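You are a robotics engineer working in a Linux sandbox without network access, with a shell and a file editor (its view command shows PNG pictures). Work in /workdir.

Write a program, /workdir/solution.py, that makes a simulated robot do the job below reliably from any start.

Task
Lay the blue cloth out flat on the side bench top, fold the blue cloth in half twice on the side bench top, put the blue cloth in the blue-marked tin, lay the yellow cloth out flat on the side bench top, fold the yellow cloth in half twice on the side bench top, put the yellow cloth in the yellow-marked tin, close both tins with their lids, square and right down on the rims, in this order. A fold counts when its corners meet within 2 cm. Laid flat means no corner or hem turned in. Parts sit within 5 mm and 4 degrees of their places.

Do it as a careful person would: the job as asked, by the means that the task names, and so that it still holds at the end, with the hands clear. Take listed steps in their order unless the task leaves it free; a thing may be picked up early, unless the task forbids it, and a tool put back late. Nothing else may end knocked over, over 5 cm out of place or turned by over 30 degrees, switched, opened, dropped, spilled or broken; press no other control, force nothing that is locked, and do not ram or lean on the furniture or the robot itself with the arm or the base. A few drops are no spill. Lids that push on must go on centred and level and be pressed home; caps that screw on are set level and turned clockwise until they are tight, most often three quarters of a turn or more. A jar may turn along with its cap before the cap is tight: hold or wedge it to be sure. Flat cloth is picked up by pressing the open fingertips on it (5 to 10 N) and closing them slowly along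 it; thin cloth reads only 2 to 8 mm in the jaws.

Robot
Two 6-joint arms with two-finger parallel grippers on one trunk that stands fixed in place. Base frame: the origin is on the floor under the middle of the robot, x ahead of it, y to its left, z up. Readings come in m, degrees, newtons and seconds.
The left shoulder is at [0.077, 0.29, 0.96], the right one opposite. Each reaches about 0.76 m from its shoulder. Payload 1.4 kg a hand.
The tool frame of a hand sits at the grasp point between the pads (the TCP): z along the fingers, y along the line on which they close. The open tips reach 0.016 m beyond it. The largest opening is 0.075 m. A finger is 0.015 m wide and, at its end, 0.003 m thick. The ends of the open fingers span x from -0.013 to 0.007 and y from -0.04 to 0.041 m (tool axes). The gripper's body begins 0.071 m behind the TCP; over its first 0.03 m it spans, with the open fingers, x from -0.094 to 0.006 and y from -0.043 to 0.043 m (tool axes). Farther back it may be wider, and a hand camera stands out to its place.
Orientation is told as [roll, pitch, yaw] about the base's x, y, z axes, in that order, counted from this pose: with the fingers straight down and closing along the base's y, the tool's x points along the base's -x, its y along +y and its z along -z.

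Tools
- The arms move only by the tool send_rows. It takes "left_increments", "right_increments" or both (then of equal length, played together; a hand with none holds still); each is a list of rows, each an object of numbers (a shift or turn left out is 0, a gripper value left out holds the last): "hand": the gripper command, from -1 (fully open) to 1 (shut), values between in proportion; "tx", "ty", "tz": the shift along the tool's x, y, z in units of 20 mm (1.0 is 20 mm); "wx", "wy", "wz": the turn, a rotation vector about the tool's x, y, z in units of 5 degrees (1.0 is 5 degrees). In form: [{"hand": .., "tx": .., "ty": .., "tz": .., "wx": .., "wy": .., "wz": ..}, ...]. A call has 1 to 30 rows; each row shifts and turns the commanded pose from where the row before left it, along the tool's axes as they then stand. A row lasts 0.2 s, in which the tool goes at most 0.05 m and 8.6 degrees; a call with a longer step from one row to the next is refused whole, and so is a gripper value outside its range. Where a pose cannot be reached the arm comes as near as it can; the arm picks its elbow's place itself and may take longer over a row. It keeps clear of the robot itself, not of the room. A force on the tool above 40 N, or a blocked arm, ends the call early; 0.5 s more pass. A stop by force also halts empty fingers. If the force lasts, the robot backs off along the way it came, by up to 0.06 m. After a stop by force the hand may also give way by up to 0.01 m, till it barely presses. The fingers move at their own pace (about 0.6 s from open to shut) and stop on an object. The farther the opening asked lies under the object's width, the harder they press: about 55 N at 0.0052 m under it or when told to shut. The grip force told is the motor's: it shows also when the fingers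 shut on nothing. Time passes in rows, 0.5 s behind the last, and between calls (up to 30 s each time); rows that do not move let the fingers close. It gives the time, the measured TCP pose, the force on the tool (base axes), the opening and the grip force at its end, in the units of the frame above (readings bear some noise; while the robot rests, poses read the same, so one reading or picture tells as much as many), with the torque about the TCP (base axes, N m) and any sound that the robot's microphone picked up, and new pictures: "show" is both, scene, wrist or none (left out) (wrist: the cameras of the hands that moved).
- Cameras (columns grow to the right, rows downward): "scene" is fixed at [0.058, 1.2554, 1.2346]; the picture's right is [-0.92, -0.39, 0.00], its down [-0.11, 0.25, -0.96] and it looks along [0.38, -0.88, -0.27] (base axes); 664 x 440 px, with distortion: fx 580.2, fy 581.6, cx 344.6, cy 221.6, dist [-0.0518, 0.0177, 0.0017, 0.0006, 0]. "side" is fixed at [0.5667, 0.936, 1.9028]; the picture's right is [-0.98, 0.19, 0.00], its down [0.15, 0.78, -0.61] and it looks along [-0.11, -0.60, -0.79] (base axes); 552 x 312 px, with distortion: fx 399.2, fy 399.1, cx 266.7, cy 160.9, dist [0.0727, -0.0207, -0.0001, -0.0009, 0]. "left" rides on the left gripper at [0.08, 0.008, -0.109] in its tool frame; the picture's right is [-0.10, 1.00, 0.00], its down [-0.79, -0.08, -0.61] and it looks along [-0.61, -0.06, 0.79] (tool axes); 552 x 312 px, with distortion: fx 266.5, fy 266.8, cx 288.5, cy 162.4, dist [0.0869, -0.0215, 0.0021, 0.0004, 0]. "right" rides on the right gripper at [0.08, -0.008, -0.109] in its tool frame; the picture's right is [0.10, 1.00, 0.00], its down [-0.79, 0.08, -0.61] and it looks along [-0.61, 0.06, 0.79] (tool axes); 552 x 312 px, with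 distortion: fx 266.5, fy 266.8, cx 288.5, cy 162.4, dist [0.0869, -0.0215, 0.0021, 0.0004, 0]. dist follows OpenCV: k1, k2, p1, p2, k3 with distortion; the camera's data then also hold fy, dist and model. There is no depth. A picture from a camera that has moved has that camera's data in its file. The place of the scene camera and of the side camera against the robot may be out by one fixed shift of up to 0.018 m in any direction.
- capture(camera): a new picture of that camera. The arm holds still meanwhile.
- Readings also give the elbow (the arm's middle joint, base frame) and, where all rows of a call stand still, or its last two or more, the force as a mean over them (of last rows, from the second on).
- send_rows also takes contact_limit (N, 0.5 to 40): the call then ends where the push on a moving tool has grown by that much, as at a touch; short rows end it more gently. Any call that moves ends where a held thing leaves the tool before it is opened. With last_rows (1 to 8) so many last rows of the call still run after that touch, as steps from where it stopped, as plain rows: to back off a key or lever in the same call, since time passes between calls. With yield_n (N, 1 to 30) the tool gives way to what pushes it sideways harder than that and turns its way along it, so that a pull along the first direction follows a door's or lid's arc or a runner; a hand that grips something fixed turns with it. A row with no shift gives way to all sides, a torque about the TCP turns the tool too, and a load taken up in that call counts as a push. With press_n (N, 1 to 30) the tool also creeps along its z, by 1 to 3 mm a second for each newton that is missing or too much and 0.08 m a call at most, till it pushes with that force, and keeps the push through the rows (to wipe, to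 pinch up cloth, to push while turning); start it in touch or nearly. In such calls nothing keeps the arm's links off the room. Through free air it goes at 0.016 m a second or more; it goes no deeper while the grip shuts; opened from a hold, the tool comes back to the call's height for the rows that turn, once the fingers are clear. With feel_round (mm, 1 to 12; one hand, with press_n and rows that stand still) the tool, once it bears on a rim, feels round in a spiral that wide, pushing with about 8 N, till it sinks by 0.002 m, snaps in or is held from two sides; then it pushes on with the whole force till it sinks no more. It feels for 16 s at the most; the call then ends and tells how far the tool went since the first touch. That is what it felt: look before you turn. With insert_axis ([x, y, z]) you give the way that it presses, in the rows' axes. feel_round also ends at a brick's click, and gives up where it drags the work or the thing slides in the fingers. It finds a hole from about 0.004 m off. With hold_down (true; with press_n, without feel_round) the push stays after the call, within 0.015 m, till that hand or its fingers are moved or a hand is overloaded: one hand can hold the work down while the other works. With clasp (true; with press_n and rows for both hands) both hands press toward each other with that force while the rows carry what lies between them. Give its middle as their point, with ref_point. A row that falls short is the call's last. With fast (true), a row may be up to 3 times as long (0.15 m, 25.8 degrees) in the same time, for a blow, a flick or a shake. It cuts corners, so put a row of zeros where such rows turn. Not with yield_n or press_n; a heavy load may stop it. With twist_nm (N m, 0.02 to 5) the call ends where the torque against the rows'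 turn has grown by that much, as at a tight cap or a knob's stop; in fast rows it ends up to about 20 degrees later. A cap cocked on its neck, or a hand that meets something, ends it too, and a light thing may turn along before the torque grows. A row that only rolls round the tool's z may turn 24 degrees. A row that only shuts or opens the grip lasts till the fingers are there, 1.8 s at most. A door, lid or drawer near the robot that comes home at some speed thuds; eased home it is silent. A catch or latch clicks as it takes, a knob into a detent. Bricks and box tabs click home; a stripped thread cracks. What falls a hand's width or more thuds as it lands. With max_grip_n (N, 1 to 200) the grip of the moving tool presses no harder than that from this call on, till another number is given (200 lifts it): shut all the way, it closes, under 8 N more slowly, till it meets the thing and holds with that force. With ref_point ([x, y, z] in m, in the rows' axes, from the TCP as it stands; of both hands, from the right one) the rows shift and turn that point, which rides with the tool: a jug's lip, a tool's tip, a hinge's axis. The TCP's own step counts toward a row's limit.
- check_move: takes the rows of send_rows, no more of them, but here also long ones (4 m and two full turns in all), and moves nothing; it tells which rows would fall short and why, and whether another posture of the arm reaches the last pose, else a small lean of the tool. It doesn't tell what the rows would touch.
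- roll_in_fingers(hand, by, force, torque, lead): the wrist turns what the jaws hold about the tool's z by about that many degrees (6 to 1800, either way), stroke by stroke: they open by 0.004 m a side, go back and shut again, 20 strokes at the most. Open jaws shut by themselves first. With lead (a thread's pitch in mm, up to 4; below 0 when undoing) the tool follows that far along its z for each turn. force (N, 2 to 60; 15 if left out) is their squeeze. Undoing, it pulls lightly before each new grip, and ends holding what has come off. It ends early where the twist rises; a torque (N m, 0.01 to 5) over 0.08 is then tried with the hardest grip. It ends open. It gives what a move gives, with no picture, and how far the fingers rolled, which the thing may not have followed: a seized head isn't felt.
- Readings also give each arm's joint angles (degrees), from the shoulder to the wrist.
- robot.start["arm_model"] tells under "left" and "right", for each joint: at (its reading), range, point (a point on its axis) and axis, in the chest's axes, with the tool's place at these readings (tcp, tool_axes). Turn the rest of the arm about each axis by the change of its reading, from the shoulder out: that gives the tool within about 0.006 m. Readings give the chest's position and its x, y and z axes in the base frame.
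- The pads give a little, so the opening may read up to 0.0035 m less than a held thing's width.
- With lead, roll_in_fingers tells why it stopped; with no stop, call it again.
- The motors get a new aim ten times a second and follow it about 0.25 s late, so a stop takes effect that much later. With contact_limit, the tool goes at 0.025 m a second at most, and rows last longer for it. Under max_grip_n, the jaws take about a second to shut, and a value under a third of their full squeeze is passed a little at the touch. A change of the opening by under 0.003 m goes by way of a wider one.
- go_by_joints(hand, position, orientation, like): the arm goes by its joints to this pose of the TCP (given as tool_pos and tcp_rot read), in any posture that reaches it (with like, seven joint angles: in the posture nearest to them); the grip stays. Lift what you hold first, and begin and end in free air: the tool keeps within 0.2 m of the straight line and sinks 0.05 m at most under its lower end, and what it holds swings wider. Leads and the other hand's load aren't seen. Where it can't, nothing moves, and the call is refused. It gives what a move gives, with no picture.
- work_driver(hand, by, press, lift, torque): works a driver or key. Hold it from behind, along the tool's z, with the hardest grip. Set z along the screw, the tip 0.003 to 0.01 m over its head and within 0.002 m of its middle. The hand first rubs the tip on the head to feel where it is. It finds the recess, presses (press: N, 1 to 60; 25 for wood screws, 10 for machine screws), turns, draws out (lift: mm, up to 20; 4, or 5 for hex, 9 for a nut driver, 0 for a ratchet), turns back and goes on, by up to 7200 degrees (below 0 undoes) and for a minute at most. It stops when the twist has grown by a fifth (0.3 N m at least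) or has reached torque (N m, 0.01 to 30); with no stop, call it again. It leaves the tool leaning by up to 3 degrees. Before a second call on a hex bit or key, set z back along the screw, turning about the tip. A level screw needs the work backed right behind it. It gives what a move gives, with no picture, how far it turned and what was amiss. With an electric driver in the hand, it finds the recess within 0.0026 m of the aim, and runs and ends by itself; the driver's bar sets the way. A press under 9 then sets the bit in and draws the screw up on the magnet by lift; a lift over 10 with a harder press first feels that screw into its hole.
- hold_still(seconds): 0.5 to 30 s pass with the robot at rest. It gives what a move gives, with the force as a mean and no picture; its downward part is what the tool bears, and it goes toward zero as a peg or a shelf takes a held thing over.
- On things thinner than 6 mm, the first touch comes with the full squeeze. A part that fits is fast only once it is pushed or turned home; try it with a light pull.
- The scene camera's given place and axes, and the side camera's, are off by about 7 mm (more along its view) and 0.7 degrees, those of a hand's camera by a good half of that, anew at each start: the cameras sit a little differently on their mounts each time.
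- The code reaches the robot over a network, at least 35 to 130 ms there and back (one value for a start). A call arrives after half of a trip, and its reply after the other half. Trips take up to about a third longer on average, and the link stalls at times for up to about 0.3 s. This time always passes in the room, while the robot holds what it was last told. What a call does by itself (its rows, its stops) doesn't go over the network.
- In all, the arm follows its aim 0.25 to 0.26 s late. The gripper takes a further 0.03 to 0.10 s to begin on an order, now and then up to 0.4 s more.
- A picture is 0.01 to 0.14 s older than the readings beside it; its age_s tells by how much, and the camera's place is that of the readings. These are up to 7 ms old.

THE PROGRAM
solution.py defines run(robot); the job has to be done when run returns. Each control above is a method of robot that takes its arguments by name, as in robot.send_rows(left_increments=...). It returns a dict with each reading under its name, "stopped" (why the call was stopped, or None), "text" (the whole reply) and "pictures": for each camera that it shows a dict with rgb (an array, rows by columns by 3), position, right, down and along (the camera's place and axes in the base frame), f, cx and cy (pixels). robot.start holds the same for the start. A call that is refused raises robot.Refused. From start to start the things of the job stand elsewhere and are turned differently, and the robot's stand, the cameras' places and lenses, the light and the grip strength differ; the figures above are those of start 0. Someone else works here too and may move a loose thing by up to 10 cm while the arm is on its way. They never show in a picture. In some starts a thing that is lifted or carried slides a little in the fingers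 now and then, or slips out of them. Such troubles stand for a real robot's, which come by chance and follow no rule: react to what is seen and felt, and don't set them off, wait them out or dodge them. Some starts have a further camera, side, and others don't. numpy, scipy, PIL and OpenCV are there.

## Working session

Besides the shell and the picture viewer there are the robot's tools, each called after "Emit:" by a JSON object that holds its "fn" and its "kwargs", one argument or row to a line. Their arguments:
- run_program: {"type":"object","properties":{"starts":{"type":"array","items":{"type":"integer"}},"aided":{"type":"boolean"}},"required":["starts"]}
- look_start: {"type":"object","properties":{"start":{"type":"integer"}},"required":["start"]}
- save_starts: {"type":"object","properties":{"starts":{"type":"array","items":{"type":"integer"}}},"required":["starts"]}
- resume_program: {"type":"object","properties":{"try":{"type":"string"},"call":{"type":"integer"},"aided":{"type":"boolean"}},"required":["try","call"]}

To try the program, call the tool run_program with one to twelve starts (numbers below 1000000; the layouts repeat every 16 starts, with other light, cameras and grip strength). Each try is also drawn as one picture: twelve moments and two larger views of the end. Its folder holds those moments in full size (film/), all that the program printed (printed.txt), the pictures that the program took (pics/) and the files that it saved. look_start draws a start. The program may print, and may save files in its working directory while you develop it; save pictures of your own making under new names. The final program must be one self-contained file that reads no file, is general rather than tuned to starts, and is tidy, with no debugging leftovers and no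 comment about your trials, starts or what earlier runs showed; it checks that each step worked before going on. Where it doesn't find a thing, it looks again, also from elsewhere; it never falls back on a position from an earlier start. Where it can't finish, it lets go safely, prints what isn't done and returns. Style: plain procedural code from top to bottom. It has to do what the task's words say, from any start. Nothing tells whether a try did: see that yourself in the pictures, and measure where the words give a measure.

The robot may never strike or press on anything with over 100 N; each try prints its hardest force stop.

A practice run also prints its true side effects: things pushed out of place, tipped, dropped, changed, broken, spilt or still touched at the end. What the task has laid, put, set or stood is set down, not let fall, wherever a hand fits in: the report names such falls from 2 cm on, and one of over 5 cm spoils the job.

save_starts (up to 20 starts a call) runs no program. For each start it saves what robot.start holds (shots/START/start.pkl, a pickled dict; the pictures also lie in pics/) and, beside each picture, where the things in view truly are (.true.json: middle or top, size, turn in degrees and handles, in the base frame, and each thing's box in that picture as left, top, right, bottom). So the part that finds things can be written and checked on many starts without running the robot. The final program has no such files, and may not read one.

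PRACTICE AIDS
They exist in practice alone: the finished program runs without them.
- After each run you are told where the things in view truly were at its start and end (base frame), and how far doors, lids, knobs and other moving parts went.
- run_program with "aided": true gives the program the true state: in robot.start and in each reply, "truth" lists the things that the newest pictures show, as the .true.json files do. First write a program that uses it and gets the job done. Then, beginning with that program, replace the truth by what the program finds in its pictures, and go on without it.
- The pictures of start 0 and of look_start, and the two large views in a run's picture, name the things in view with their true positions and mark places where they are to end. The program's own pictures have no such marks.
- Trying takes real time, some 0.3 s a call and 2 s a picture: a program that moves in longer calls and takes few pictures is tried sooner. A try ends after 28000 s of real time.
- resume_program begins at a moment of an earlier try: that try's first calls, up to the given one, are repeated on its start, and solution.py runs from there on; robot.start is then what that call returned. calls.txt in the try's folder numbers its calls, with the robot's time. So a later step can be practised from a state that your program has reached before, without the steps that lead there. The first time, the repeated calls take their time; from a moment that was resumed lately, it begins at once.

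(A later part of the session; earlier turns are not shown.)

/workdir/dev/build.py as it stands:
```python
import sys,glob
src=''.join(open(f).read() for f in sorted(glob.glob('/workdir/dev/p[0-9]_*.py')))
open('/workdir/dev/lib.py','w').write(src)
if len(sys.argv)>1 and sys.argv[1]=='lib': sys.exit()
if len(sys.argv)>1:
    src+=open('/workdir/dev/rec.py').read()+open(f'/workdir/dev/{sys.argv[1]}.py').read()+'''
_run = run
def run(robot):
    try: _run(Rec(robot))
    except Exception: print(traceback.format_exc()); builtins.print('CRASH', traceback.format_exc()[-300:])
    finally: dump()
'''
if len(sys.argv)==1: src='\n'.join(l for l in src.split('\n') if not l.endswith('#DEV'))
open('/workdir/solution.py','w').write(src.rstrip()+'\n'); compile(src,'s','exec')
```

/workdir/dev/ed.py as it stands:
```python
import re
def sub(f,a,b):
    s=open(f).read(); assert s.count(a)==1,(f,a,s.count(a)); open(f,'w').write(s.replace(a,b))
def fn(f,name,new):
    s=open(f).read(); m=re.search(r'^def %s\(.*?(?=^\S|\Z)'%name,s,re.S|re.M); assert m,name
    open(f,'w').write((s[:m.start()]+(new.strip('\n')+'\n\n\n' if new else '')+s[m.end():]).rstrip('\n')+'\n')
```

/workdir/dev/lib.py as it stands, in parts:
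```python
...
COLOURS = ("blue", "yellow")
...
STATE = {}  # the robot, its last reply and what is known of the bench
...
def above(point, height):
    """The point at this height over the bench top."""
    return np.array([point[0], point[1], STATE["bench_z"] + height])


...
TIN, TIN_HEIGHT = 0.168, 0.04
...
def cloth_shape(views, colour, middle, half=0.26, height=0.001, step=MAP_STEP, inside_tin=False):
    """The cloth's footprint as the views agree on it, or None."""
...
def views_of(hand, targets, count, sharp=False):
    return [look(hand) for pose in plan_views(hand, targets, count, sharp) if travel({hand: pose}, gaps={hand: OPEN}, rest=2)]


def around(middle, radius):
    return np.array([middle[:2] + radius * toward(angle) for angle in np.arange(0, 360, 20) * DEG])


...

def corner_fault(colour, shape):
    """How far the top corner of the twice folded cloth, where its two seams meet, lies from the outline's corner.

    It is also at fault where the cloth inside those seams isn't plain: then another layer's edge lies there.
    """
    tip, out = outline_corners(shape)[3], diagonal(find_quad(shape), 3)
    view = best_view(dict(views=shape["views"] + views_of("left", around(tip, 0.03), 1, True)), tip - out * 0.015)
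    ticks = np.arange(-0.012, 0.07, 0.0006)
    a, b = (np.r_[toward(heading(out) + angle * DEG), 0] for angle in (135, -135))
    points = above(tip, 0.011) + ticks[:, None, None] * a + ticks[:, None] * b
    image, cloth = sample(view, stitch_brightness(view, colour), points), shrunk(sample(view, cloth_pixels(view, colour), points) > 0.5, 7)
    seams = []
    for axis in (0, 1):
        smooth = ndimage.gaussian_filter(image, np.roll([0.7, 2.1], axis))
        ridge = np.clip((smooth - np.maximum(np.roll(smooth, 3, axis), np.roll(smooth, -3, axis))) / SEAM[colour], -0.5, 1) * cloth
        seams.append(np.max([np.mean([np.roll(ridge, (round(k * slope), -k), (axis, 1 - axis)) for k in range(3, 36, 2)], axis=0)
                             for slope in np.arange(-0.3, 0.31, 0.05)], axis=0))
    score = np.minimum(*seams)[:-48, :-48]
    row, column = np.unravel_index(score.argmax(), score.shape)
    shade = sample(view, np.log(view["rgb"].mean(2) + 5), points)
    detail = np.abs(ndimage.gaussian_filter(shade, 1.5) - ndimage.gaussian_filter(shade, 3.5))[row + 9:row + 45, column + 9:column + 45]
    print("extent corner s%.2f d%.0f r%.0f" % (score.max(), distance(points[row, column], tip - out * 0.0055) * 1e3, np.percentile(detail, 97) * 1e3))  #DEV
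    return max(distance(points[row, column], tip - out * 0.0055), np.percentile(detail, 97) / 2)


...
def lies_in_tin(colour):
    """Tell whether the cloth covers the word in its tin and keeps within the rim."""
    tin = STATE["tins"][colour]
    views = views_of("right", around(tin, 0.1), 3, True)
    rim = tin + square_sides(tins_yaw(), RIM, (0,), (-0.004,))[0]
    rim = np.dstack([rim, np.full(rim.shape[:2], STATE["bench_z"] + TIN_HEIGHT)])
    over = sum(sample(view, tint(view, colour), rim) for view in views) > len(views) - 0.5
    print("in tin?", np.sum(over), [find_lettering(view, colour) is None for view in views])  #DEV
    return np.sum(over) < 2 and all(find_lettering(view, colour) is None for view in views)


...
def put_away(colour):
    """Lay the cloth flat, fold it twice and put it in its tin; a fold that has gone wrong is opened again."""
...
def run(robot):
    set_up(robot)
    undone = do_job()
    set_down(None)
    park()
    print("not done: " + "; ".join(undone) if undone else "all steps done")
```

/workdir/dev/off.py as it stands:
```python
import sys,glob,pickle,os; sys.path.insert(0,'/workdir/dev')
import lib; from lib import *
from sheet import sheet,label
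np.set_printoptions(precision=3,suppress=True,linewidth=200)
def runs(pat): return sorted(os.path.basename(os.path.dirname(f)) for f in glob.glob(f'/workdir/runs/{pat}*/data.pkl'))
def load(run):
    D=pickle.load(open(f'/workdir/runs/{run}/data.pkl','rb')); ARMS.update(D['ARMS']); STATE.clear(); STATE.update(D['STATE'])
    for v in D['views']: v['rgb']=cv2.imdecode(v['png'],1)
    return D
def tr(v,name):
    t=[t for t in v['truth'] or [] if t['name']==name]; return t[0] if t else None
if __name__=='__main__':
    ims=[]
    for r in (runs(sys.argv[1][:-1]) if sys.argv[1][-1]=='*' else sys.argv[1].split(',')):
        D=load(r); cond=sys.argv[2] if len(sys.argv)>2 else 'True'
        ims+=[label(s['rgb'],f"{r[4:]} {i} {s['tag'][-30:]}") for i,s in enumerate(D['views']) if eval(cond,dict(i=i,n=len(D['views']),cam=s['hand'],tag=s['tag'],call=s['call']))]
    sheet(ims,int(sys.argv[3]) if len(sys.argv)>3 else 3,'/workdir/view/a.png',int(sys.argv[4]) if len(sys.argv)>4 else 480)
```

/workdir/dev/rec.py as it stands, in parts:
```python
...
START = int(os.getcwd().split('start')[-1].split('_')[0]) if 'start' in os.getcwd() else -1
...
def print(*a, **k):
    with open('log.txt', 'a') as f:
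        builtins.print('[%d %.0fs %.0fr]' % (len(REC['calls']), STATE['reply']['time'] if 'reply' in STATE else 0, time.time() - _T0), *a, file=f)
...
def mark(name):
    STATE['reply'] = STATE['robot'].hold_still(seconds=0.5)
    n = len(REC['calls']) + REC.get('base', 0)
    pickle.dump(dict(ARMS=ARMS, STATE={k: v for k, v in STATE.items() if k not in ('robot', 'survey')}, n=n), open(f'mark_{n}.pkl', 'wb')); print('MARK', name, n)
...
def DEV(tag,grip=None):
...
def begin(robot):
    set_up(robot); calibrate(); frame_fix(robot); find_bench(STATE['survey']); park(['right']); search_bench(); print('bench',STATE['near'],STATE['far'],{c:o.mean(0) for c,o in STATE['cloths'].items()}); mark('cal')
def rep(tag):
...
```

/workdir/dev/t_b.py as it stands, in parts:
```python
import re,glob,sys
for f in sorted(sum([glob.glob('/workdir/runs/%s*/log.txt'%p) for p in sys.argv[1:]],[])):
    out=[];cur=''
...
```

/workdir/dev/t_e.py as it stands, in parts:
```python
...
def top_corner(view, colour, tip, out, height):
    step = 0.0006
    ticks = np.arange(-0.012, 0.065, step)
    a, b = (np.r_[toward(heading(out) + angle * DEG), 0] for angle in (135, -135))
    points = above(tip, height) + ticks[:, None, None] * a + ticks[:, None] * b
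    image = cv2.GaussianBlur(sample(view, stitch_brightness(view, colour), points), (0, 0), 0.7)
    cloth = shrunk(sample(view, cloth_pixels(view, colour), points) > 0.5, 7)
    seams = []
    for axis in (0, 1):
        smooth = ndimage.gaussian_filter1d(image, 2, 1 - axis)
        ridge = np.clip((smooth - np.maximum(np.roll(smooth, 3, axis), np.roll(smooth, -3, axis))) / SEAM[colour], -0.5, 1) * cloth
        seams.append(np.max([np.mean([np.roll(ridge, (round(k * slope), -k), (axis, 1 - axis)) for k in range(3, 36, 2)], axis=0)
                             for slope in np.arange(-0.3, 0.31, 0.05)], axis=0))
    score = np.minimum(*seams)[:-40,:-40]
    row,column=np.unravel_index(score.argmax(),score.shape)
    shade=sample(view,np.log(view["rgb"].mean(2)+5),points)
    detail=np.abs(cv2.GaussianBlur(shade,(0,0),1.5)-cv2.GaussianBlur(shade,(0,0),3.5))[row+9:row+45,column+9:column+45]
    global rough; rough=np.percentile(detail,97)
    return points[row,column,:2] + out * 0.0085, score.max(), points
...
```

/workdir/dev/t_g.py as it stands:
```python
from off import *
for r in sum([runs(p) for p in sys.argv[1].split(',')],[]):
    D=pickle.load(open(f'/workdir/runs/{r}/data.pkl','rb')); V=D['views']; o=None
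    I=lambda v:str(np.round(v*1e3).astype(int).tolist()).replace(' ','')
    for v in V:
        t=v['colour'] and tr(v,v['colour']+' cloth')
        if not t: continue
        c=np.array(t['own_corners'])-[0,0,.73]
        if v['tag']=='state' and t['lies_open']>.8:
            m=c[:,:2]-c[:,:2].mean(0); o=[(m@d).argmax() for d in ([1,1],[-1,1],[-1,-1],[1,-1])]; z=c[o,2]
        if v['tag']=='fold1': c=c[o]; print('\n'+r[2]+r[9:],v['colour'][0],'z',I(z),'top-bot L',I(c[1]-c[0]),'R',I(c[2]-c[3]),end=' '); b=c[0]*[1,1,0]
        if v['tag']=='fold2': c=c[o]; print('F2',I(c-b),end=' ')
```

View /workdir/view/a.png

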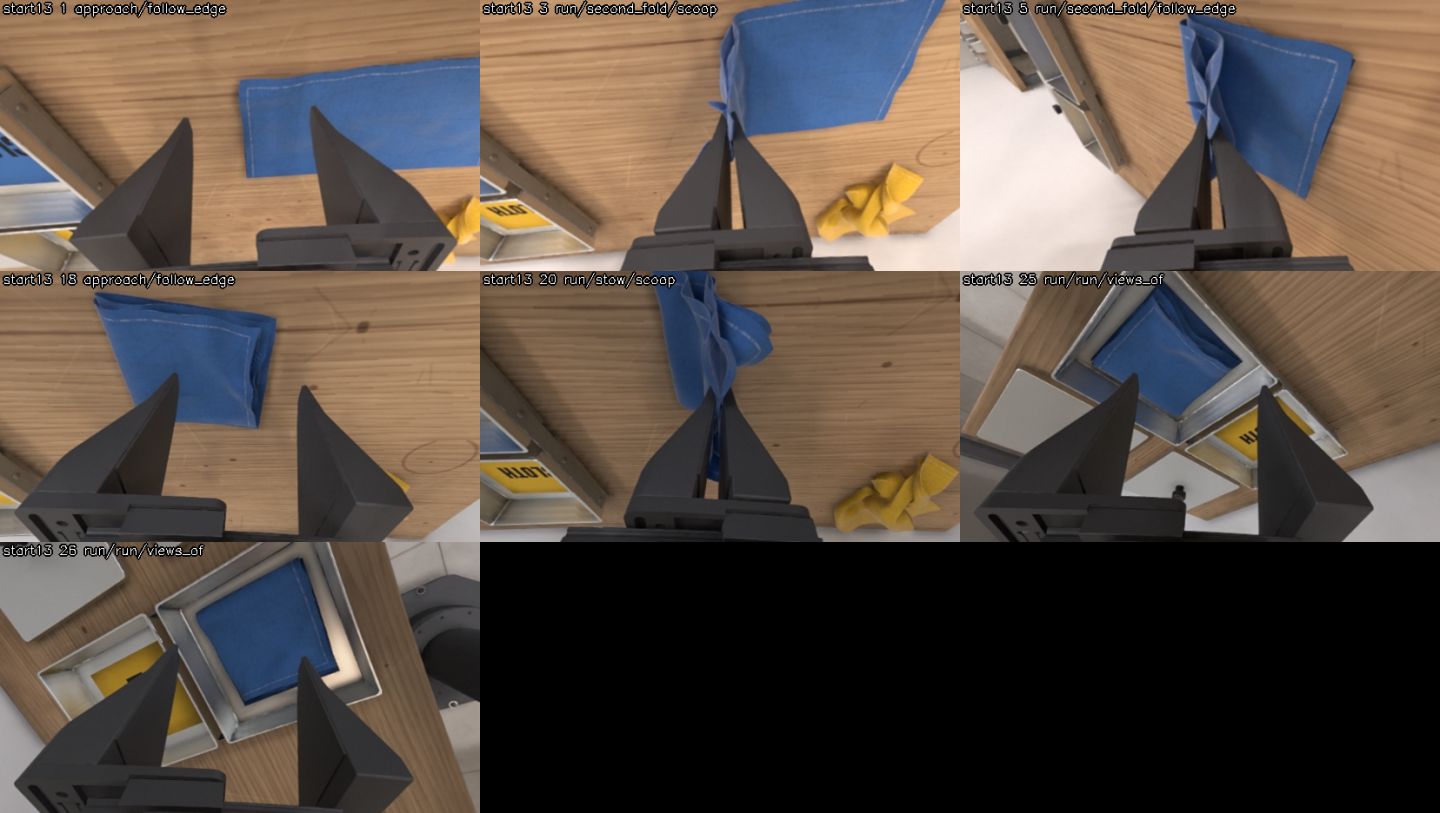

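```bash
cd /workdir/dev; python3 - <<'E'
import glob,re,subprocess
G=[l for l in subprocess.run('python3 t_g.py 080,079',shell=True,capture_output=True,text=True).stdout.splitlines() if l]
i=0
for p in('080','079'):
  for f in sorted(glob.glob(f'/workdir/runs/{p}_*')):
    L=open(f+'/log.txt').read().splitlines()
    for k,l in enumerate(L):
        if '] fold1' in l:
            P=[x for x in L[:k] if 'pinch ' in x][-2:]; T=[x for x in L[:k] if 'taut' in x][-1]
            print(G[i].split('F2')[0].replace('top-bot ',''),'|',*[re.sub(r'.*off (\d+) gap (\S+) .*outer (\S+),\S+ inner.* F (\S+),.*',r'off\1 g\2 o\3 F\4 |',x) for x in P],T.split('at ')[1]); i+=1
E
```

```text
011 b z [1,1,1,1] L [-6,-5,0] R [-6,0,0]  | off94 g1.9 o3 F1 | off105 g2.0 o2 F-2 | 0.237 of 0.252
014 b z [1,1,1,1] L [-8,3,2] R [-7,-1,0]  | off104 g2.0 o-0 F-0 | off95 g1.6 o5 F0 | 0.235 of 0.248
014 y z [1,1,1,8] L [-1,-3,0] R [-16,3,0]  | off104 g1.8 o0 F-1 | off103 g1.8 o-4 F0 | 0.238 of 0.251
015 b z [2,2,1,11] L [-1,-2,3] R [-7,2,0]  | off104 g1.8 o-3 F-0 | off100 g1.8 o1 F2 | 0.234 of 0.253
017 y z [1,1,1,1] L [-3,-1,0] R [-8,5,-1]  | off100 g2.3 o-3 F-1 | off102 g1.7 o4 F0 | 0.237 of 0.250
024 y z [5,1,1,8] L [-11,9,0] R [-5,4,0]  | off90 g2.0 o-2 F0 | off105 g2.0 o-0 F-2 | 0.226 of 0.245
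026 y z [6,1,1,11] L [0,-17,1] R [4,-24,0]  | off101 g1.7 o-4 F-1 | off98 g1.7 o-7 F1 | 0.234 of 0.247
028 y z [3,1,1,12] L [-14,-4,0] R [-14,2,0]  | off105 g2.4 o-1 F1 | off66 g2.1 o-4 F-3 | 0.228 of 0.243
028 y z [1,1,1,11] L [7,-12,1] R [-8,-4,0]  | off102 g2.4 o-1 F0 | off98 g1.8 o-4 F1 | 0.232 of 0.247
053 y z [14,1,1,6] L [-6,0,0] R [-7,-1,0]  | off100 g1.8 o-0 F-1 | off99 g1.8 o3 F2 | 0.237 of 0.250
06 b z [1,1,30,1] L [-1,-6,1] R [-8,-4,16]  | off102 g1.7 o1 F2 | off103 g6.5 o-1 F1 | 0.234 of 0.247
06 b z [1,1,6,2] L [-6,-11,-3] R [9,-9,14]  | off102 g6.3 o-3 F-3 | off95 g7.0 o-3 F3 | 0.228 of 0.248
09 b z [7,1,1,4] L [-9,-4,0] R [6,20,0]  | off95 g1.9 o3 F-1 | off100 g1.9 o-0 F-2 | 0.225 of 0.238
913 b z [8,1,1,2] L [-5,-1,1] R [-4,6,1]  | off99 g2.0 o1 F-1 | off103 g2.0 o0 F-1 | 0.238 of 0.252
913 y z [4,1,1,5] L [-8,5,0] R [-6,4,0]  | off102 g2.0 o-3 F-3 | off102 g2.0 o-3 F-2 | 0.243 of 0.255
916 y z [1,1,9,1] L [-3,0,0] R [-9,3,8]  | off105 g1.9 o-1 F1 | off100 g1.9 o2 F-0 | 0.239 of 0.251
918 y z [1,1,1,4] L [-7,-4,-1] R [-4,0,0]  | off101 g2.0 o-0 F2 | off102 g2.0 o2 F1 | 0.238 of 0.252
919 y z [5,1,3,11] L [-4,-1,2] R [-20,-15,1]  | off103 g2.0 o0 F-0 | off100 g1.8 o-3 F-1 | 0.233 of 0.248
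92 b z [3,5,1,1] L [-6,-5,5] R [-1,2,0]  | off105 g1.8 o4 F1 | off102 g1.8 o-4 F-1 | 0.242 of 0.262
939 b z [1,2,1,1] L [-2,-10,0] R [9,-3,0]  | off100 g1.9 o-1 F-2 | off105 g1.5 o0 F1 | 0.236 of 0.253
94 b z [1,1,1,1] L [-17,-7,0] R [-5,0,0]  | off103 g1.8 o-4 F-0 | off103 g1.8 o1 F1 | 0.235 of 0.248
97 b z [1,1,1,1] L [-14,5,-3] R [-2,2,0]  | off92 g1.8 o-4 F1 | off104 g2.0 o-6 F-0 | 0.238 of 0.248
```

```bash
cd /workdir/dev; python3 - <<'E'
from ed import *
sub('p6_fold.py','def corner_fault(colour, shape):','def corner_fault(colour, shape, hand="left", height=0.011):')
sub('p6_fold.py','views_of("left", around(tip, 0.03), 1, True)','views_of(hand, around(tip, 0.03), 1, True)')
sub('p6_fold.py','above(tip, 0.011) + ticks','above(tip, height) + ticks')
sub('p6_fold.py','''    return np.sum(over) < 2 and all(''','''    shape = cloth_shape(views, colour, tin, TIN / 2, 0.006, inside_tin=True)
    if shape: fold_fault(shape, 2), corner_fault(colour, dict(shape, views=views), "right", 0.016)  #DEV
    return np.sum(over) < 2 and all(''')
E
cat > x_flat.py <<'E'

LIMIT=1400
def OVER(): return STATE['reply']['time']>LIMIT
_ff,_cf,_lt=fold_fault,corner_fault,lies_in_tin
def fold_fault(*a): return _ff(*a)-.02
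def corner_fault(*a): return _cf(*a)-.04
def lies_in_tin(c):
    ok=_lt(c); P=np.array(rep('final')['own_corners']); mark('tin')
    return ok and np.linalg.norm(P-P[:,None],axis=2).max()<.026
def run(robot):
    begin(robot)
    for colour in COLOURS[::1-2*(START//16%2)]:
        STATE['colour']=colour; print('COLOUR',colour)
        if not put_away(colour): break
E
python3 build.py x_flat; python3 - <<'E'
from off import *
D=load('081_start13'); V=D['views'][-2:]
import lib; lib.views_of=lambda *a:[]
s=cloth_shape(V,'blue',STATE['tins']['blue'],TIN/2,.006,inside_tin=True); print(fold_fault(s,2),corner_fault('blue',dict(s,views=V),'right',.016))
E
```

```text
extent 2 [125. 126.] fill 0.95
extent corner s0.95 d12 r14
0.005062623214721701 0.012346688403073165
```

Emit:
{"fn": "run_program", "kwargs": {
  "starts": [1,3,5,8,10,12,20,23,25,27,29,31],
  "aided": true
}}

```text
start 1: the program ran to its end; ended at 1423 s after 766 calls; force stops 0; side effects: none; picture: runs/082_start1/film.png
truly, at the start (base frame, m): blue cloth middle [0.357, 0.35, 0.745], its own corners [[0.324, 0.455, 0.731], [0.368, 0.383, 0.731], [0.375, 0.291, 0.76], [0.292, 0.393, 0.731]], 31% lying open; side bench top top [0.534, 0.01, 0.73], turned -90.0 degrees; blue-marked tin top [0.404, -0.17, 0.733], turned -90.0 degrees; yellow cloth middle [0.638, 0.291, 0.746], its own corners [[0.534, 0.35, 0.735], [0.576, 0.297, 0.731], [0.74, 0.247, 0.731], [0.714, 0.344, 0.731]], 32% lying open; yellow-marked tin top [0.586, -0.17, 0.733], turned -90.0 degrees; square tin lid middle [0.395, -0.374, 0.747], turned -80.0 degrees; square tin lid middle [0.666, -0.364, 0.747], turned -92.0 degrees; strapped tin pair middle [0.495, -0.17, 0.75], turned -90.0 degrees
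truly, at the end (base frame, m): blue cloth middle [0.398, -0.174, 0.74], its own corners [[0.343, -0.122, 0.736], [0.341, -0.129, 0.735], [0.338, -0.122, 0.744], [0.341, -0.121, 0.744]], 25% lying open; side bench top top [0.534, 0.01, 0.73], turned -90.0 degrees; blue-marked tin top [0.404, -0.17, 0.733], turned -90.0 degrees; yellow cloth middle [0.638, 0.291, 0.746], its own corners [[0.534, 0.35, 0.735], [0.576, 0.297, 0.731], [0.74, 0.247, 0.731], [0.714, 0.344, 0.731]], 32% lying open; yellow-marked tin top [0.586, -0.17, 0.733], turned -90.0 degrees; square tin lid middle [0.395, -0.374, 0.747], turned -80.0 degrees; square tin lid middle [0.666, -0.364, 0.747], turned -92.0 degrees; strapped tin pair middle [0.495, -0.17, 0.75], turned -90.0 degrees

start 3: the program ran to its end; ended at 1478 s after 828 calls; force stops 0; side effects: yellow polisher is still touched; picture: runs/082_start3/film.png
truly, at the start (base frame, m): blue cloth middle [0.424, 0.277, 0.746], its own corners [[0.38, 0.375, 0.731], [0.444, 0.299, 0.731], [0.45, 0.131, 0.749], [0.364, 0.331, 0.731]], 36% lying open; side bench top top [0.534, -0.04, 0.73], turned -90.0 degrees; blue-marked tin top [0.404, -0.22, 0.733], turned -90.0 degrees; yellow cloth middle [0.658, 0.287, 0.741], its own corners [[0.542, 0.34, 0.734], [0.587, 0.294, 0.731], [0.758, 0.257, 0.731], [0.744, 0.356, 0.731]], 39% lying open; yellow-marked tin top [0.586, -0.22, 0.733], turned -90.0 degrees; square tin lid middle [0.422, -0.431, 0.747], turned -99.0 degrees; square tin lid middle [0.666, -0.428, 0.747], turned -169.0 degrees; strapped tin pair middle [0.495, -0.22, 0.75], turned -90.0 degrees
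truly, at the end (base frame, m): blue cloth middle [0.397, -0.208, 0.742], its own corners [[0.369, -0.143, 0.736], [0.363, -0.158, 0.735], [0.369, -0.143, 0.735], [0.373, -0.142, 0.748]], 24% lying open; side bench top top [0.534, -0.04, 0.73], turned -90.0 degrees; blue-marked tin top [0.404, -0.22, 0.733], turned -90.0 degrees; yellow cloth middle [0.352, 0.066, 0.755], its own corners [[0.352, 0.228, 0.735], [0.411, 0.033, 0.772], [0.314, -0.057, 0.758], [0.426, 0.074, 0.762]], 40% lying open; yellow-marked tin top [0.586, -0.22, 0.733], turned -90.0 degrees; square tin lid middle [0.422, -0.431, 0.747], turned -99.0 degrees; square tin lid middle [0.666, -0.428, 0.747], turned -169.0 degrees; strapped tin pair middle [0.495, -0.22, 0.75], turned -90.0 degrees

start 5: the program ran to its end; ended at 1412 s after 758 calls; force stops 0; side effects: none; picture: runs/082_start5/film.png
truly, at the start (base frame, m): blue cloth middle [0.34, 0.295, 0.741], its own corners [[0.304, 0.392, 0.736], [0.334, 0.327, 0.731], [0.371, 0.203, 0.74], [0.282, 0.344, 0.731]], 32% lying open; side bench top top [0.434, -0.04, 0.73], turned -90.0 degrees; blue-marked tin top [0.304, -0.22, 0.733], turned -90.0 degrees; yellow cloth middle [0.548, 0.312, 0.747], its own corners [[0.43, 0.311, 0.735], [0.488, 0.284, 0.73], [0.657, 0.321, 0.731], [0.598, 0.381, 0.731]], 30% lying open; yellow-marked tin top [0.486, -0.22, 0.733], turned -90.0 degrees; square tin lid middle [0.286, -0.438, 0.747], turned -85.0 degrees; square tin lid middle [0.564, -0.436, 0.747], turned -92.0 degrees; strapped tin pair middle [0.395, -0.22, 0.75], turned -90.0 degrees
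truly, at the end (base frame, m): blue cloth middle [0.301, -0.216, 0.738], its own corners [[0.255, -0.157, 0.75], [0.257, -0.152, 0.745], [0.26, -0.15, 0.743], [0.255, -0.166, 0.735]], 26% lying open; side bench top top [0.434, -0.04, 0.73], turned -90.0 degrees; blue-marked tin top [0.304, -0.22, 0.733], turned -90.0 degrees; yellow cloth middle [0.489, -0.221, 0.744], its own corners [[0.43, -0.176, 0.735], [0.436, -0.172, 0.739], [0.445, -0.171, 0.748], [0.447, -0.182, 0.735]], 24% lying open; yellow-marked tin top [0.486, -0.22, 0.733], turned -90.0 degrees; square tin lid middle [0.286, -0.438, 0.747], turned -85.0 degrees; square tin lid middle [0.564, -0.436, 0.747], turned -92.0 degrees; strapped tin pair middle [0.395, -0.22, 0.75], turned -90.0 degrees

start 8: the program ran to its end; ended at 1456 s after 799 calls; force stops 0; side effects: none; picture: runs/082_start8/film.png
truly, at the start (base frame, m): blue cloth middle [0.331, 0.227, 0.746], its own corners [[0.285, 0.315, 0.731], [0.335, 0.258, 0.731], [0.353, 0.159, 0.772], [0.294, 0.245, 0.731]], 30% lying open; side bench top top [0.434, -0.04, 0.73], turned -90.0 degrees; blue-marked tin top [0.304, -0.22, 0.733], turned -90.0 degrees; yellow cloth middle [0.513, 0.245, 0.747], its own corners [[0.403, 0.266, 0.736], [0.459, 0.249, 0.731], [0.623, 0.255, 0.731], [0.504, 0.289, 0.742]], 26% lying open; yellow-marked tin top [0.486, -0.22, 0.733], turned -90.0 degrees; square tin lid middle [0.299, -0.44, 0.747], turned -90.0 degrees; square tin lid middle [0.565, -0.427, 0.747], turned -99.0 degrees; strapped tin pair middle [0.395, -0.22, 0.75], turned -90.0 degrees
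truly, at the end (base frame, m): blue cloth middle [0.439, 0.03, 0.745], its own corners [[0.361, 0.052, 0.731], [0.514, 0.015, 0.731], [0.436, 0.017, 0.731], [0.402, 0.068, 0.731]], 20% lying open; side bench top top [0.434, -0.04, 0.73], turned -90.0 degrees; blue-marked tin top [0.304, -0.221, 0.733], turned -90.0 degrees; yellow cloth middle [0.513, 0.245, 0.747], its own corners [[0.403, 0.266, 0.736], [0.459, 0.249, 0.731], [0.623, 0.255, 0.731], [0.504, 0.289, 0.742]], 26% lying open; yellow-marked tin top [0.486, -0.221, 0.733], turned -90.0 degrees; square tin lid middle [0.299, -0.44, 0.747], turned -90.0 degrees; square tin lid middle [0.565, -0.427, 0.747], turned -99.0 degrees; strapped tin pair middle [0.395, -0.221, 0.75], turned -90.0 degrees

start 10: the program ran to its end; ended at 1349 s after 720 calls; force stops 0; side effects: none; picture: runs/082_start10/film.png
truly, at the start (base frame, m): blue cloth middle [0.312, 0.219, 0.747], its own corners [[0.277, 0.302, 0.731], [0.298, 0.254, 0.733], [0.345, 0.179, 0.75], [0.261, 0.262, 0.731]], 28% lying open; side bench top top [0.484, -0.04, 0.73], turned -90.0 degrees; blue-marked tin top [0.354, -0.22, 0.733], turned -90.0 degrees; yellow cloth middle [0.494, 0.258, 0.747], its own corners [[0.381, 0.281, 0.736], [0.438, 0.251, 0.731], [0.593, 0.273, 0.731], [0.544, 0.329, 0.742]], 26% lying open; yellow-marked tin top [0.536, -0.22, 0.733], turned -90.0 degrees; square tin lid middle [0.327, -0.416, 0.747], turned -88.0 degrees; square tin lid middle [0.583, -0.432, 0.747], turned -85.0 degrees; strapped tin pair middle [0.445, -0.22, 0.75], turned -90.0 degrees
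truly, at the end (base frame, m): blue cloth middle [0.343, -0.225, 0.739], its own corners [[0.302, -0.159, 0.737], [0.303, -0.169, 0.735], [0.291, -0.168, 0.747], [0.303, -0.159, 0.738]], 26% lying open; side bench top top [0.484, -0.04, 0.73], turned -90.0 degrees; blue-marked tin top [0.354, -0.22, 0.733], turned -90.0 degrees; yellow cloth middle [0.529, -0.217, 0.739], its own corners [[0.493, -0.146, 0.745], [0.481, -0.166, 0.741], [0.494, -0.153, 0.735], [0.486, -0.15, 0.738]], 26% lying open; yellow-marked tin top [0.536, -0.22, 0.733], turned -90.0 degrees; square tin lid middle [0.327, -0.416, 0.747], turned -88.0 degrees; square tin lid middle [0.583, -0.432, 0.747], turned -85.0 degrees; strapped tin pair middle [0.445, -0.22, 0.75], turned -90.0 degrees

start 12: the program ran to its end; ended at 1435 s after 799 calls; force stops 0; side effects: none; picture: runs/082_start12/film.png
truly, at the start (base frame, m): blue cloth middle [0.378, 0.237, 0.743], its own corners [[0.348, 0.342, 0.731], [0.391, 0.269, 0.731], [0.391, 0.083, 0.731], [0.307, 0.282, 0.731]], 44% lying open; side bench top top [0.484, -0.04, 0.73], turned -90.0 degrees; blue-marked tin top [0.354, -0.22, 0.733], turned -90.0 degrees; yellow cloth middle [0.578, 0.267, 0.741], its own corners [[0.479, 0.34, 0.731], [0.529, 0.294, 0.731], [0.65, 0.243, 0.731], [0.651, 0.326, 0.731]], 34% lying open; yellow-marked tin top [0.536, -0.22, 0.733], turned -90.0 degrees; square tin lid middle [0.327, -0.425, 0.747], turned -89.0 degrees; square tin lid middle [0.549, -0.42, 0.747], turned -88.0 degrees; strapped tin pair middle [0.445, -0.22, 0.75], turned -90.0 degrees
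truly, at the end (base frame, m): blue cloth middle [0.35, -0.203, 0.739], its own corners [[0.302, -0.143, 0.749], [0.304, -0.142, 0.751], [0.294, -0.15, 0.736], [0.296, -0.145, 0.735]], 26% lying open; side bench top top [0.484, -0.04, 0.73], turned -90.0 degrees; blue-marked tin top [0.354, -0.22, 0.733], turned -90.0 degrees; yellow cloth middle [0.4, 0.06, 0.733], its own corners [[0.339, 0.183, 0.735], [0.341, -0.056, 0.731], [0.347, -0.066, 0.731], [0.345, 0.179, 0.733]], 51% lying open; yellow-marked tin top [0.536, -0.22, 0.733], turned -90.0 degrees; square tin lid middle [0.327, -0.425, 0.747], turned -89.0 degrees; square tin lid middle [0.549, -0.42, 0.747], turned -88.0 degrees; strapped tin pair middle [0.445, -0.22, 0.75], turned -90.0 degrees

start 20: the program ran to its end; ended at 1407 s after 790 calls; force stops 0; side effects: none; picture: runs/082_start20/film.png
truly, at the start (base frame, m): blue cloth middle [0.264, 0.274, 0.744], its own corners [[0.217, 0.357, 0.731], [0.272, 0.301, 0.731], [0.297, 0.221, 0.746], [0.225, 0.326, 0.731]], 30% lying open; side bench top top [0.434, 0.01, 0.73], turned -90.0 degrees; blue-marked tin top [0.304, -0.17, 0.733], turned -90.0 degrees; yellow cloth middle [0.51, 0.283, 0.744], its own corners [[0.408, 0.342, 0.732], [0.432, 0.307, 0.731], [0.611, 0.282, 0.731], [0.588, 0.325, 0.732]], 27% lying open; yellow-marked tin top [0.486, -0.17, 0.733], turned -90.0 degrees; square tin lid middle [0.279, -0.377, 0.747], turned -93.0 degrees; square tin lid middle [0.581, -0.374, 0.747], turned -97.0 degrees; strapped tin pair middle [0.395, -0.17, 0.75], turned -90.0 degrees
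truly, at the end (base frame, m): blue cloth middle [0.235, 0.284, 0.74], its own corners [[0.228, 0.387, 0.731], [0.26, 0.31, 0.731], [0.246, 0.226, 0.749], [0.217, 0.366, 0.731]], 30% lying open; side bench top top [0.434, 0.01, 0.73], turned -90.0 degrees; blue-marked tin top [0.303, -0.172, 0.733], turned -89.0 degrees; yellow cloth middle [0.403, 0.114, 0.732], its own corners [[0.344, 0.232, 0.731], [0.345, -0.009, 0.734], [0.35, -0.01, 0.734], [0.345, 0.234, 0.731]], 50% lying open; yellow-marked tin top [0.485, -0.17, 0.733], turned -89.0 degrees; square tin lid middle [0.279, -0.377, 0.747], turned -93.0 degrees; square tin lid middle [0.581, -0.374, 0.747], turned -97.0 degrees; strapped tin pair middle [0.394, -0.171, 0.75], turned -89.0 degrees

start 23: the program ran to its end; ended at 1412 s after 760 calls; force stops 1, the hardest at 40 N; side effects: none; picture: runs/082_start23/film.png
truly, at the start (base frame, m): blue cloth middle [0.321, 0.336, 0.748], its own corners [[0.307, 0.439, 0.731], [0.319, 0.364, 0.731], [0.355, 0.255, 0.731], [0.27, 0.391, 0.731]], 30% lying open; side bench top top [0.484, -0.04, 0.73], turned -90.0 degrees; blue-marked tin top [0.354, -0.22, 0.733], turned -90.0 degrees; yellow cloth middle [0.598, 0.325, 0.744], its own corners [[0.49, 0.326, 0.735], [0.536, 0.302, 0.731], [0.724, 0.27, 0.731], [0.629, 0.424, 0.731]], 37% lying open; yellow-marked tin top [0.536, -0.22, 0.733], turned -90.0 degrees; square tin lid middle [0.344, -0.415, 0.747], turned -94.0 degrees; square tin lid middle [0.62, -0.419, 0.747], turned -96.0 degrees; strapped tin pair middle [0.445, -0.22, 0.75], turned -90.0 degrees
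truly, at the end (base frame, m): blue cloth middle [0.319, 0.327, 0.744], its own corners [[0.308, 0.438, 0.731], [0.319, 0.365, 0.731], [0.347, 0.238, 0.732], [0.263, 0.39, 0.732]], 35% lying open; side bench top top [0.484, -0.04, 0.73], turned -90.0 degrees; blue-marked tin top [0.354, -0.22, 0.733], turned -90.0 degrees; yellow cloth middle [0.444, 0.053, 0.744], its own corners [[0.419, 0.091, 0.737], [0.45, 0.053, 0.731], [0.383, 0.073, 0.732], [0.388, 0.109, 0.731]], 25% lying open; yellow-marked tin top [0.536, -0.22, 0.733], turned -90.0 degrees; square tin lid middle [0.344, -0.415, 0.747], turned -94.0 degrees; square tin lid middle [0.62, -0.419, 0.747], turned -96.0 degrees; strapped tin pair middle [0.445, -0.22, 0.75], turned -90.0 degrees

start 25: the program ran to its end; ended at 1447 s after 727 calls; force stops 0; side effects: none; picture: runs/082_start25/film.png
truly, at the start (base frame, m): blue cloth middle [0.427, 0.181, 0.746], its own corners [[0.399, 0.284, 0.731], [0.412, 0.207, 0.731], [0.438, 0.054, 0.78], [0.374, 0.233, 0.731]], 33% lying open; side bench top top [0.534, -0.09, 0.73], turned -90.0 degrees; blue-marked tin top [0.404, -0.27, 0.733], turned -90.0 degrees; yellow cloth middle [0.669, 0.225, 0.744], its own corners [[0.571, 0.286, 0.734], [0.595, 0.223, 0.731], [0.757, 0.195, 0.731], [0.76, 0.289, 0.732]], 38% lying open; yellow-marked tin top [0.586, -0.27, 0.733], turned -90.0 degrees; square tin lid middle [0.384, -0.485, 0.747], turned -95.0 degrees; square tin lid middle [0.652, -0.471, 0.747], turned -98.0 degrees; strapped tin pair middle [0.495, -0.27, 0.75], turned -90.0 degrees
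truly, at the end (base frame, m): blue cloth middle [0.49, 0.187, 0.756], its own corners [[0.53, 0.235, 0.731], [0.436, 0.175, 0.731], [0.503, 0.088, 0.75], [0.453, 0.252, 0.732]], 22% lying open; side bench top top [0.534, -0.09, 0.73], turned -90.0 degrees; yellow cloth middle [0.503, -0.003, 0.736], its own corners [[0.539, -0.162, 0.74], [0.55, -0.066, 0.738], [0.365, 0.073, 0.744], [0.574, 0.064, 0.748]], 47% lying open; yellow-marked tin top [0.583, -0.27, 0.733], turned -87.0 degrees; square tin lid middle [0.384, -0.485, 0.747], turned -95.0 degrees; square tin lid middle [0.652, -0.471, 0.747], turned -98.0 degrees; strapped tin pair middle [0.492, -0.275, 0.75], turned -87.0 degrees

start 27: the program ran to its end; ended at 1001 s after 597 calls; force stops 0; side effects: none; picture: runs/082_start27/film.png
truly, at the start (base frame, m): blue cloth middle [0.427, 0.161, 0.744], its own corners [[0.383, 0.248, 0.731], [0.421, 0.19, 0.731], [0.448, 0.113, 0.756], [0.365, 0.209, 0.731]], 32% lying open; side bench top top [0.534, -0.14, 0.73], turned -90.0 degrees; blue-marked tin top [0.404, -0.32, 0.733], turned -90.0 degrees; yellow cloth middle [0.651, 0.153, 0.748], its own corners [[0.549, 0.203, 0.735], [0.581, 0.143, 0.731], [0.756, 0.15, 0.731], [0.658, 0.163, 0.762]], 27% lying open; yellow-marked tin top [0.586, -0.32, 0.733], turned -90.0 degrees; square tin lid middle [0.401, -0.534, 0.747], turned -86.0 degrees; square tin lid middle [0.65, -0.509, 0.747], turned -90.0 degrees; strapped tin pair middle [0.495, -0.32, 0.75], turned -90.0 degrees
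truly, at the end (base frame, m): blue cloth middle [0.427, 0.171, 0.743], its own corners [[0.383, 0.252, 0.731], [0.42, 0.193, 0.731], [0.432, 0.143, 0.762], [0.371, 0.226, 0.731]], 29% lying open; side bench top top [0.534, -0.14, 0.73], turned -90.0 degrees; blue-marked tin top [0.402, -0.331, 0.733], turned -87.0 degrees; yellow cloth middle [0.397, -0.065, 0.733], its own corners [[0.34, 0.061, 0.731], [0.34, -0.182, 0.735], [0.342, -0.19, 0.731], [0.344, 0.053, 0.731]], 51% lying open; yellow-marked tin top [0.584, -0.32, 0.733], turned -87.0 degrees; square tin lid middle [0.401, -0.534, 0.747], turned -86.0 degrees; square tin lid middle [0.65, -0.509, 0.747], turned -90.0 degrees; strapped tin pair middle [0.493, -0.326, 0.75], turned -87.0 degrees

start 29: the program ran to its end; ended at 1097 s after 619 calls; force stops 0; side effects: none; picture: runs/082_start29/film.png
truly, at the start (base frame, m): blue cloth middle [0.438, 0.181, 0.746], its own corners [[0.403, 0.288, 0.731], [0.45, 0.211, 0.73], [0.48, 0.13, 0.736], [0.364, 0.218, 0.731]], 31% lying open; side bench top top [0.534, -0.14, 0.73], turned -90.0 degrees; blue-marked tin top [0.404, -0.32, 0.733], turned -90.0 degrees; yellow cloth middle [0.658, 0.204, 0.744], its own corners [[0.538, 0.207, 0.735], [0.596, 0.169, 0.731], [0.761, 0.204, 0.731], [0.698, 0.306, 0.732]], 39% lying open; yellow-marked tin top [0.586, -0.32, 0.733], turned -90.0 degrees; square tin lid middle [0.378, -0.539, 0.747], turned -90.0 degrees; square tin lid middle [0.607, -0.54, 0.747], turned -89.0 degrees; strapped tin pair middle [0.495, -0.32, 0.75], turned -90.0 degrees
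truly, at the end (base frame, m): blue cloth middle [0.437, 0.181, 0.744], its own corners [[0.403, 0.292, 0.731], [0.45, 0.211, 0.73], [0.48, 0.133, 0.738], [0.354, 0.211, 0.732]], 33% lying open; side bench top top [0.534, -0.14, 0.73], turned -90.0 degrees; blue-marked tin top [0.398, -0.336, 0.733], turned -85.0 degrees; yellow cloth middle [0.403, -0.073, 0.732], its own corners [[0.341, -0.196, 0.731], [0.349, -0.195, 0.731], [0.35, 0.051, 0.731], [0.343, 0.048, 0.731]], 51% lying open; yellow-marked tin top [0.579, -0.32, 0.733], turned -85.0 degrees; square tin lid middle [0.378, -0.539, 0.747], turned -90.0 degrees; square tin lid middle [0.607, -0.54, 0.747], turned -89.0 degrees; strapped tin pair middle [0.489, -0.328, 0.75], turned -85.0 degrees

start 31: the program ran to its end; ended at 1452 s after 759 calls; force stops 0; side effects: none; picture: runs/082_start31/film.png
truly, at the start (base frame, m): blue cloth middle [0.36, 0.285, 0.745], its own corners [[0.453, 0.33, 0.772], [0.318, 0.325, 0.771], [0.284, 0.214, 0.731], [0.431, 0.184, 0.763]], 47% lying open; side bench top top [0.484, -0.04, 0.73], turned -90.0 degrees; blue-marked tin top [0.354, -0.22, 0.733], turned -90.0 degrees; yellow cloth middle [0.518, 0.298, 0.745], its own corners [[0.416, 0.367, 0.731], [0.454, 0.3, 0.73], [0.615, 0.268, 0.731], [0.578, 0.354, 0.731]], 32% lying open; yellow-marked tin top [0.536, -0.22, 0.733], turned -90.0 degrees; square tin lid middle [0.339, -0.428, 0.747], turned -82.0 degrees; square tin lid middle [0.587, -0.415, 0.747], turned -88.0 degrees; strapped tin pair middle [0.445, -0.22, 0.75], turned -90.0 degrees
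truly, at the end (base frame, m): blue cloth middle [0.407, 0.059, 0.733], its own corners [[0.366, 0.189, 0.731], [0.347, 0.18, 0.731], [0.342, -0.063, 0.731], [0.35, -0.059, 0.731]], 52% lying open; side bench top top [0.484, -0.04, 0.73], turned -90.0 degrees; blue-marked tin top [0.354, -0.22, 0.733], turned -90.0 degrees; yellow cloth middle [0.537, -0.216, 0.739], its own corners [[0.491, -0.156, 0.739], [0.496, -0.157, 0.745], [0.494, -0.157, 0.735], [0.492, -0.155, 0.737]], 25% lying open; square tin lid middle [0.339, -0.428, 0.747], turned -82.0 degrees; square tin lid middle [0.587, -0.415, 0.747], turned -88.0 degrees; strapped tin pair middle [0.445, -0.22, 0.75], turned -90.0 degrees
```

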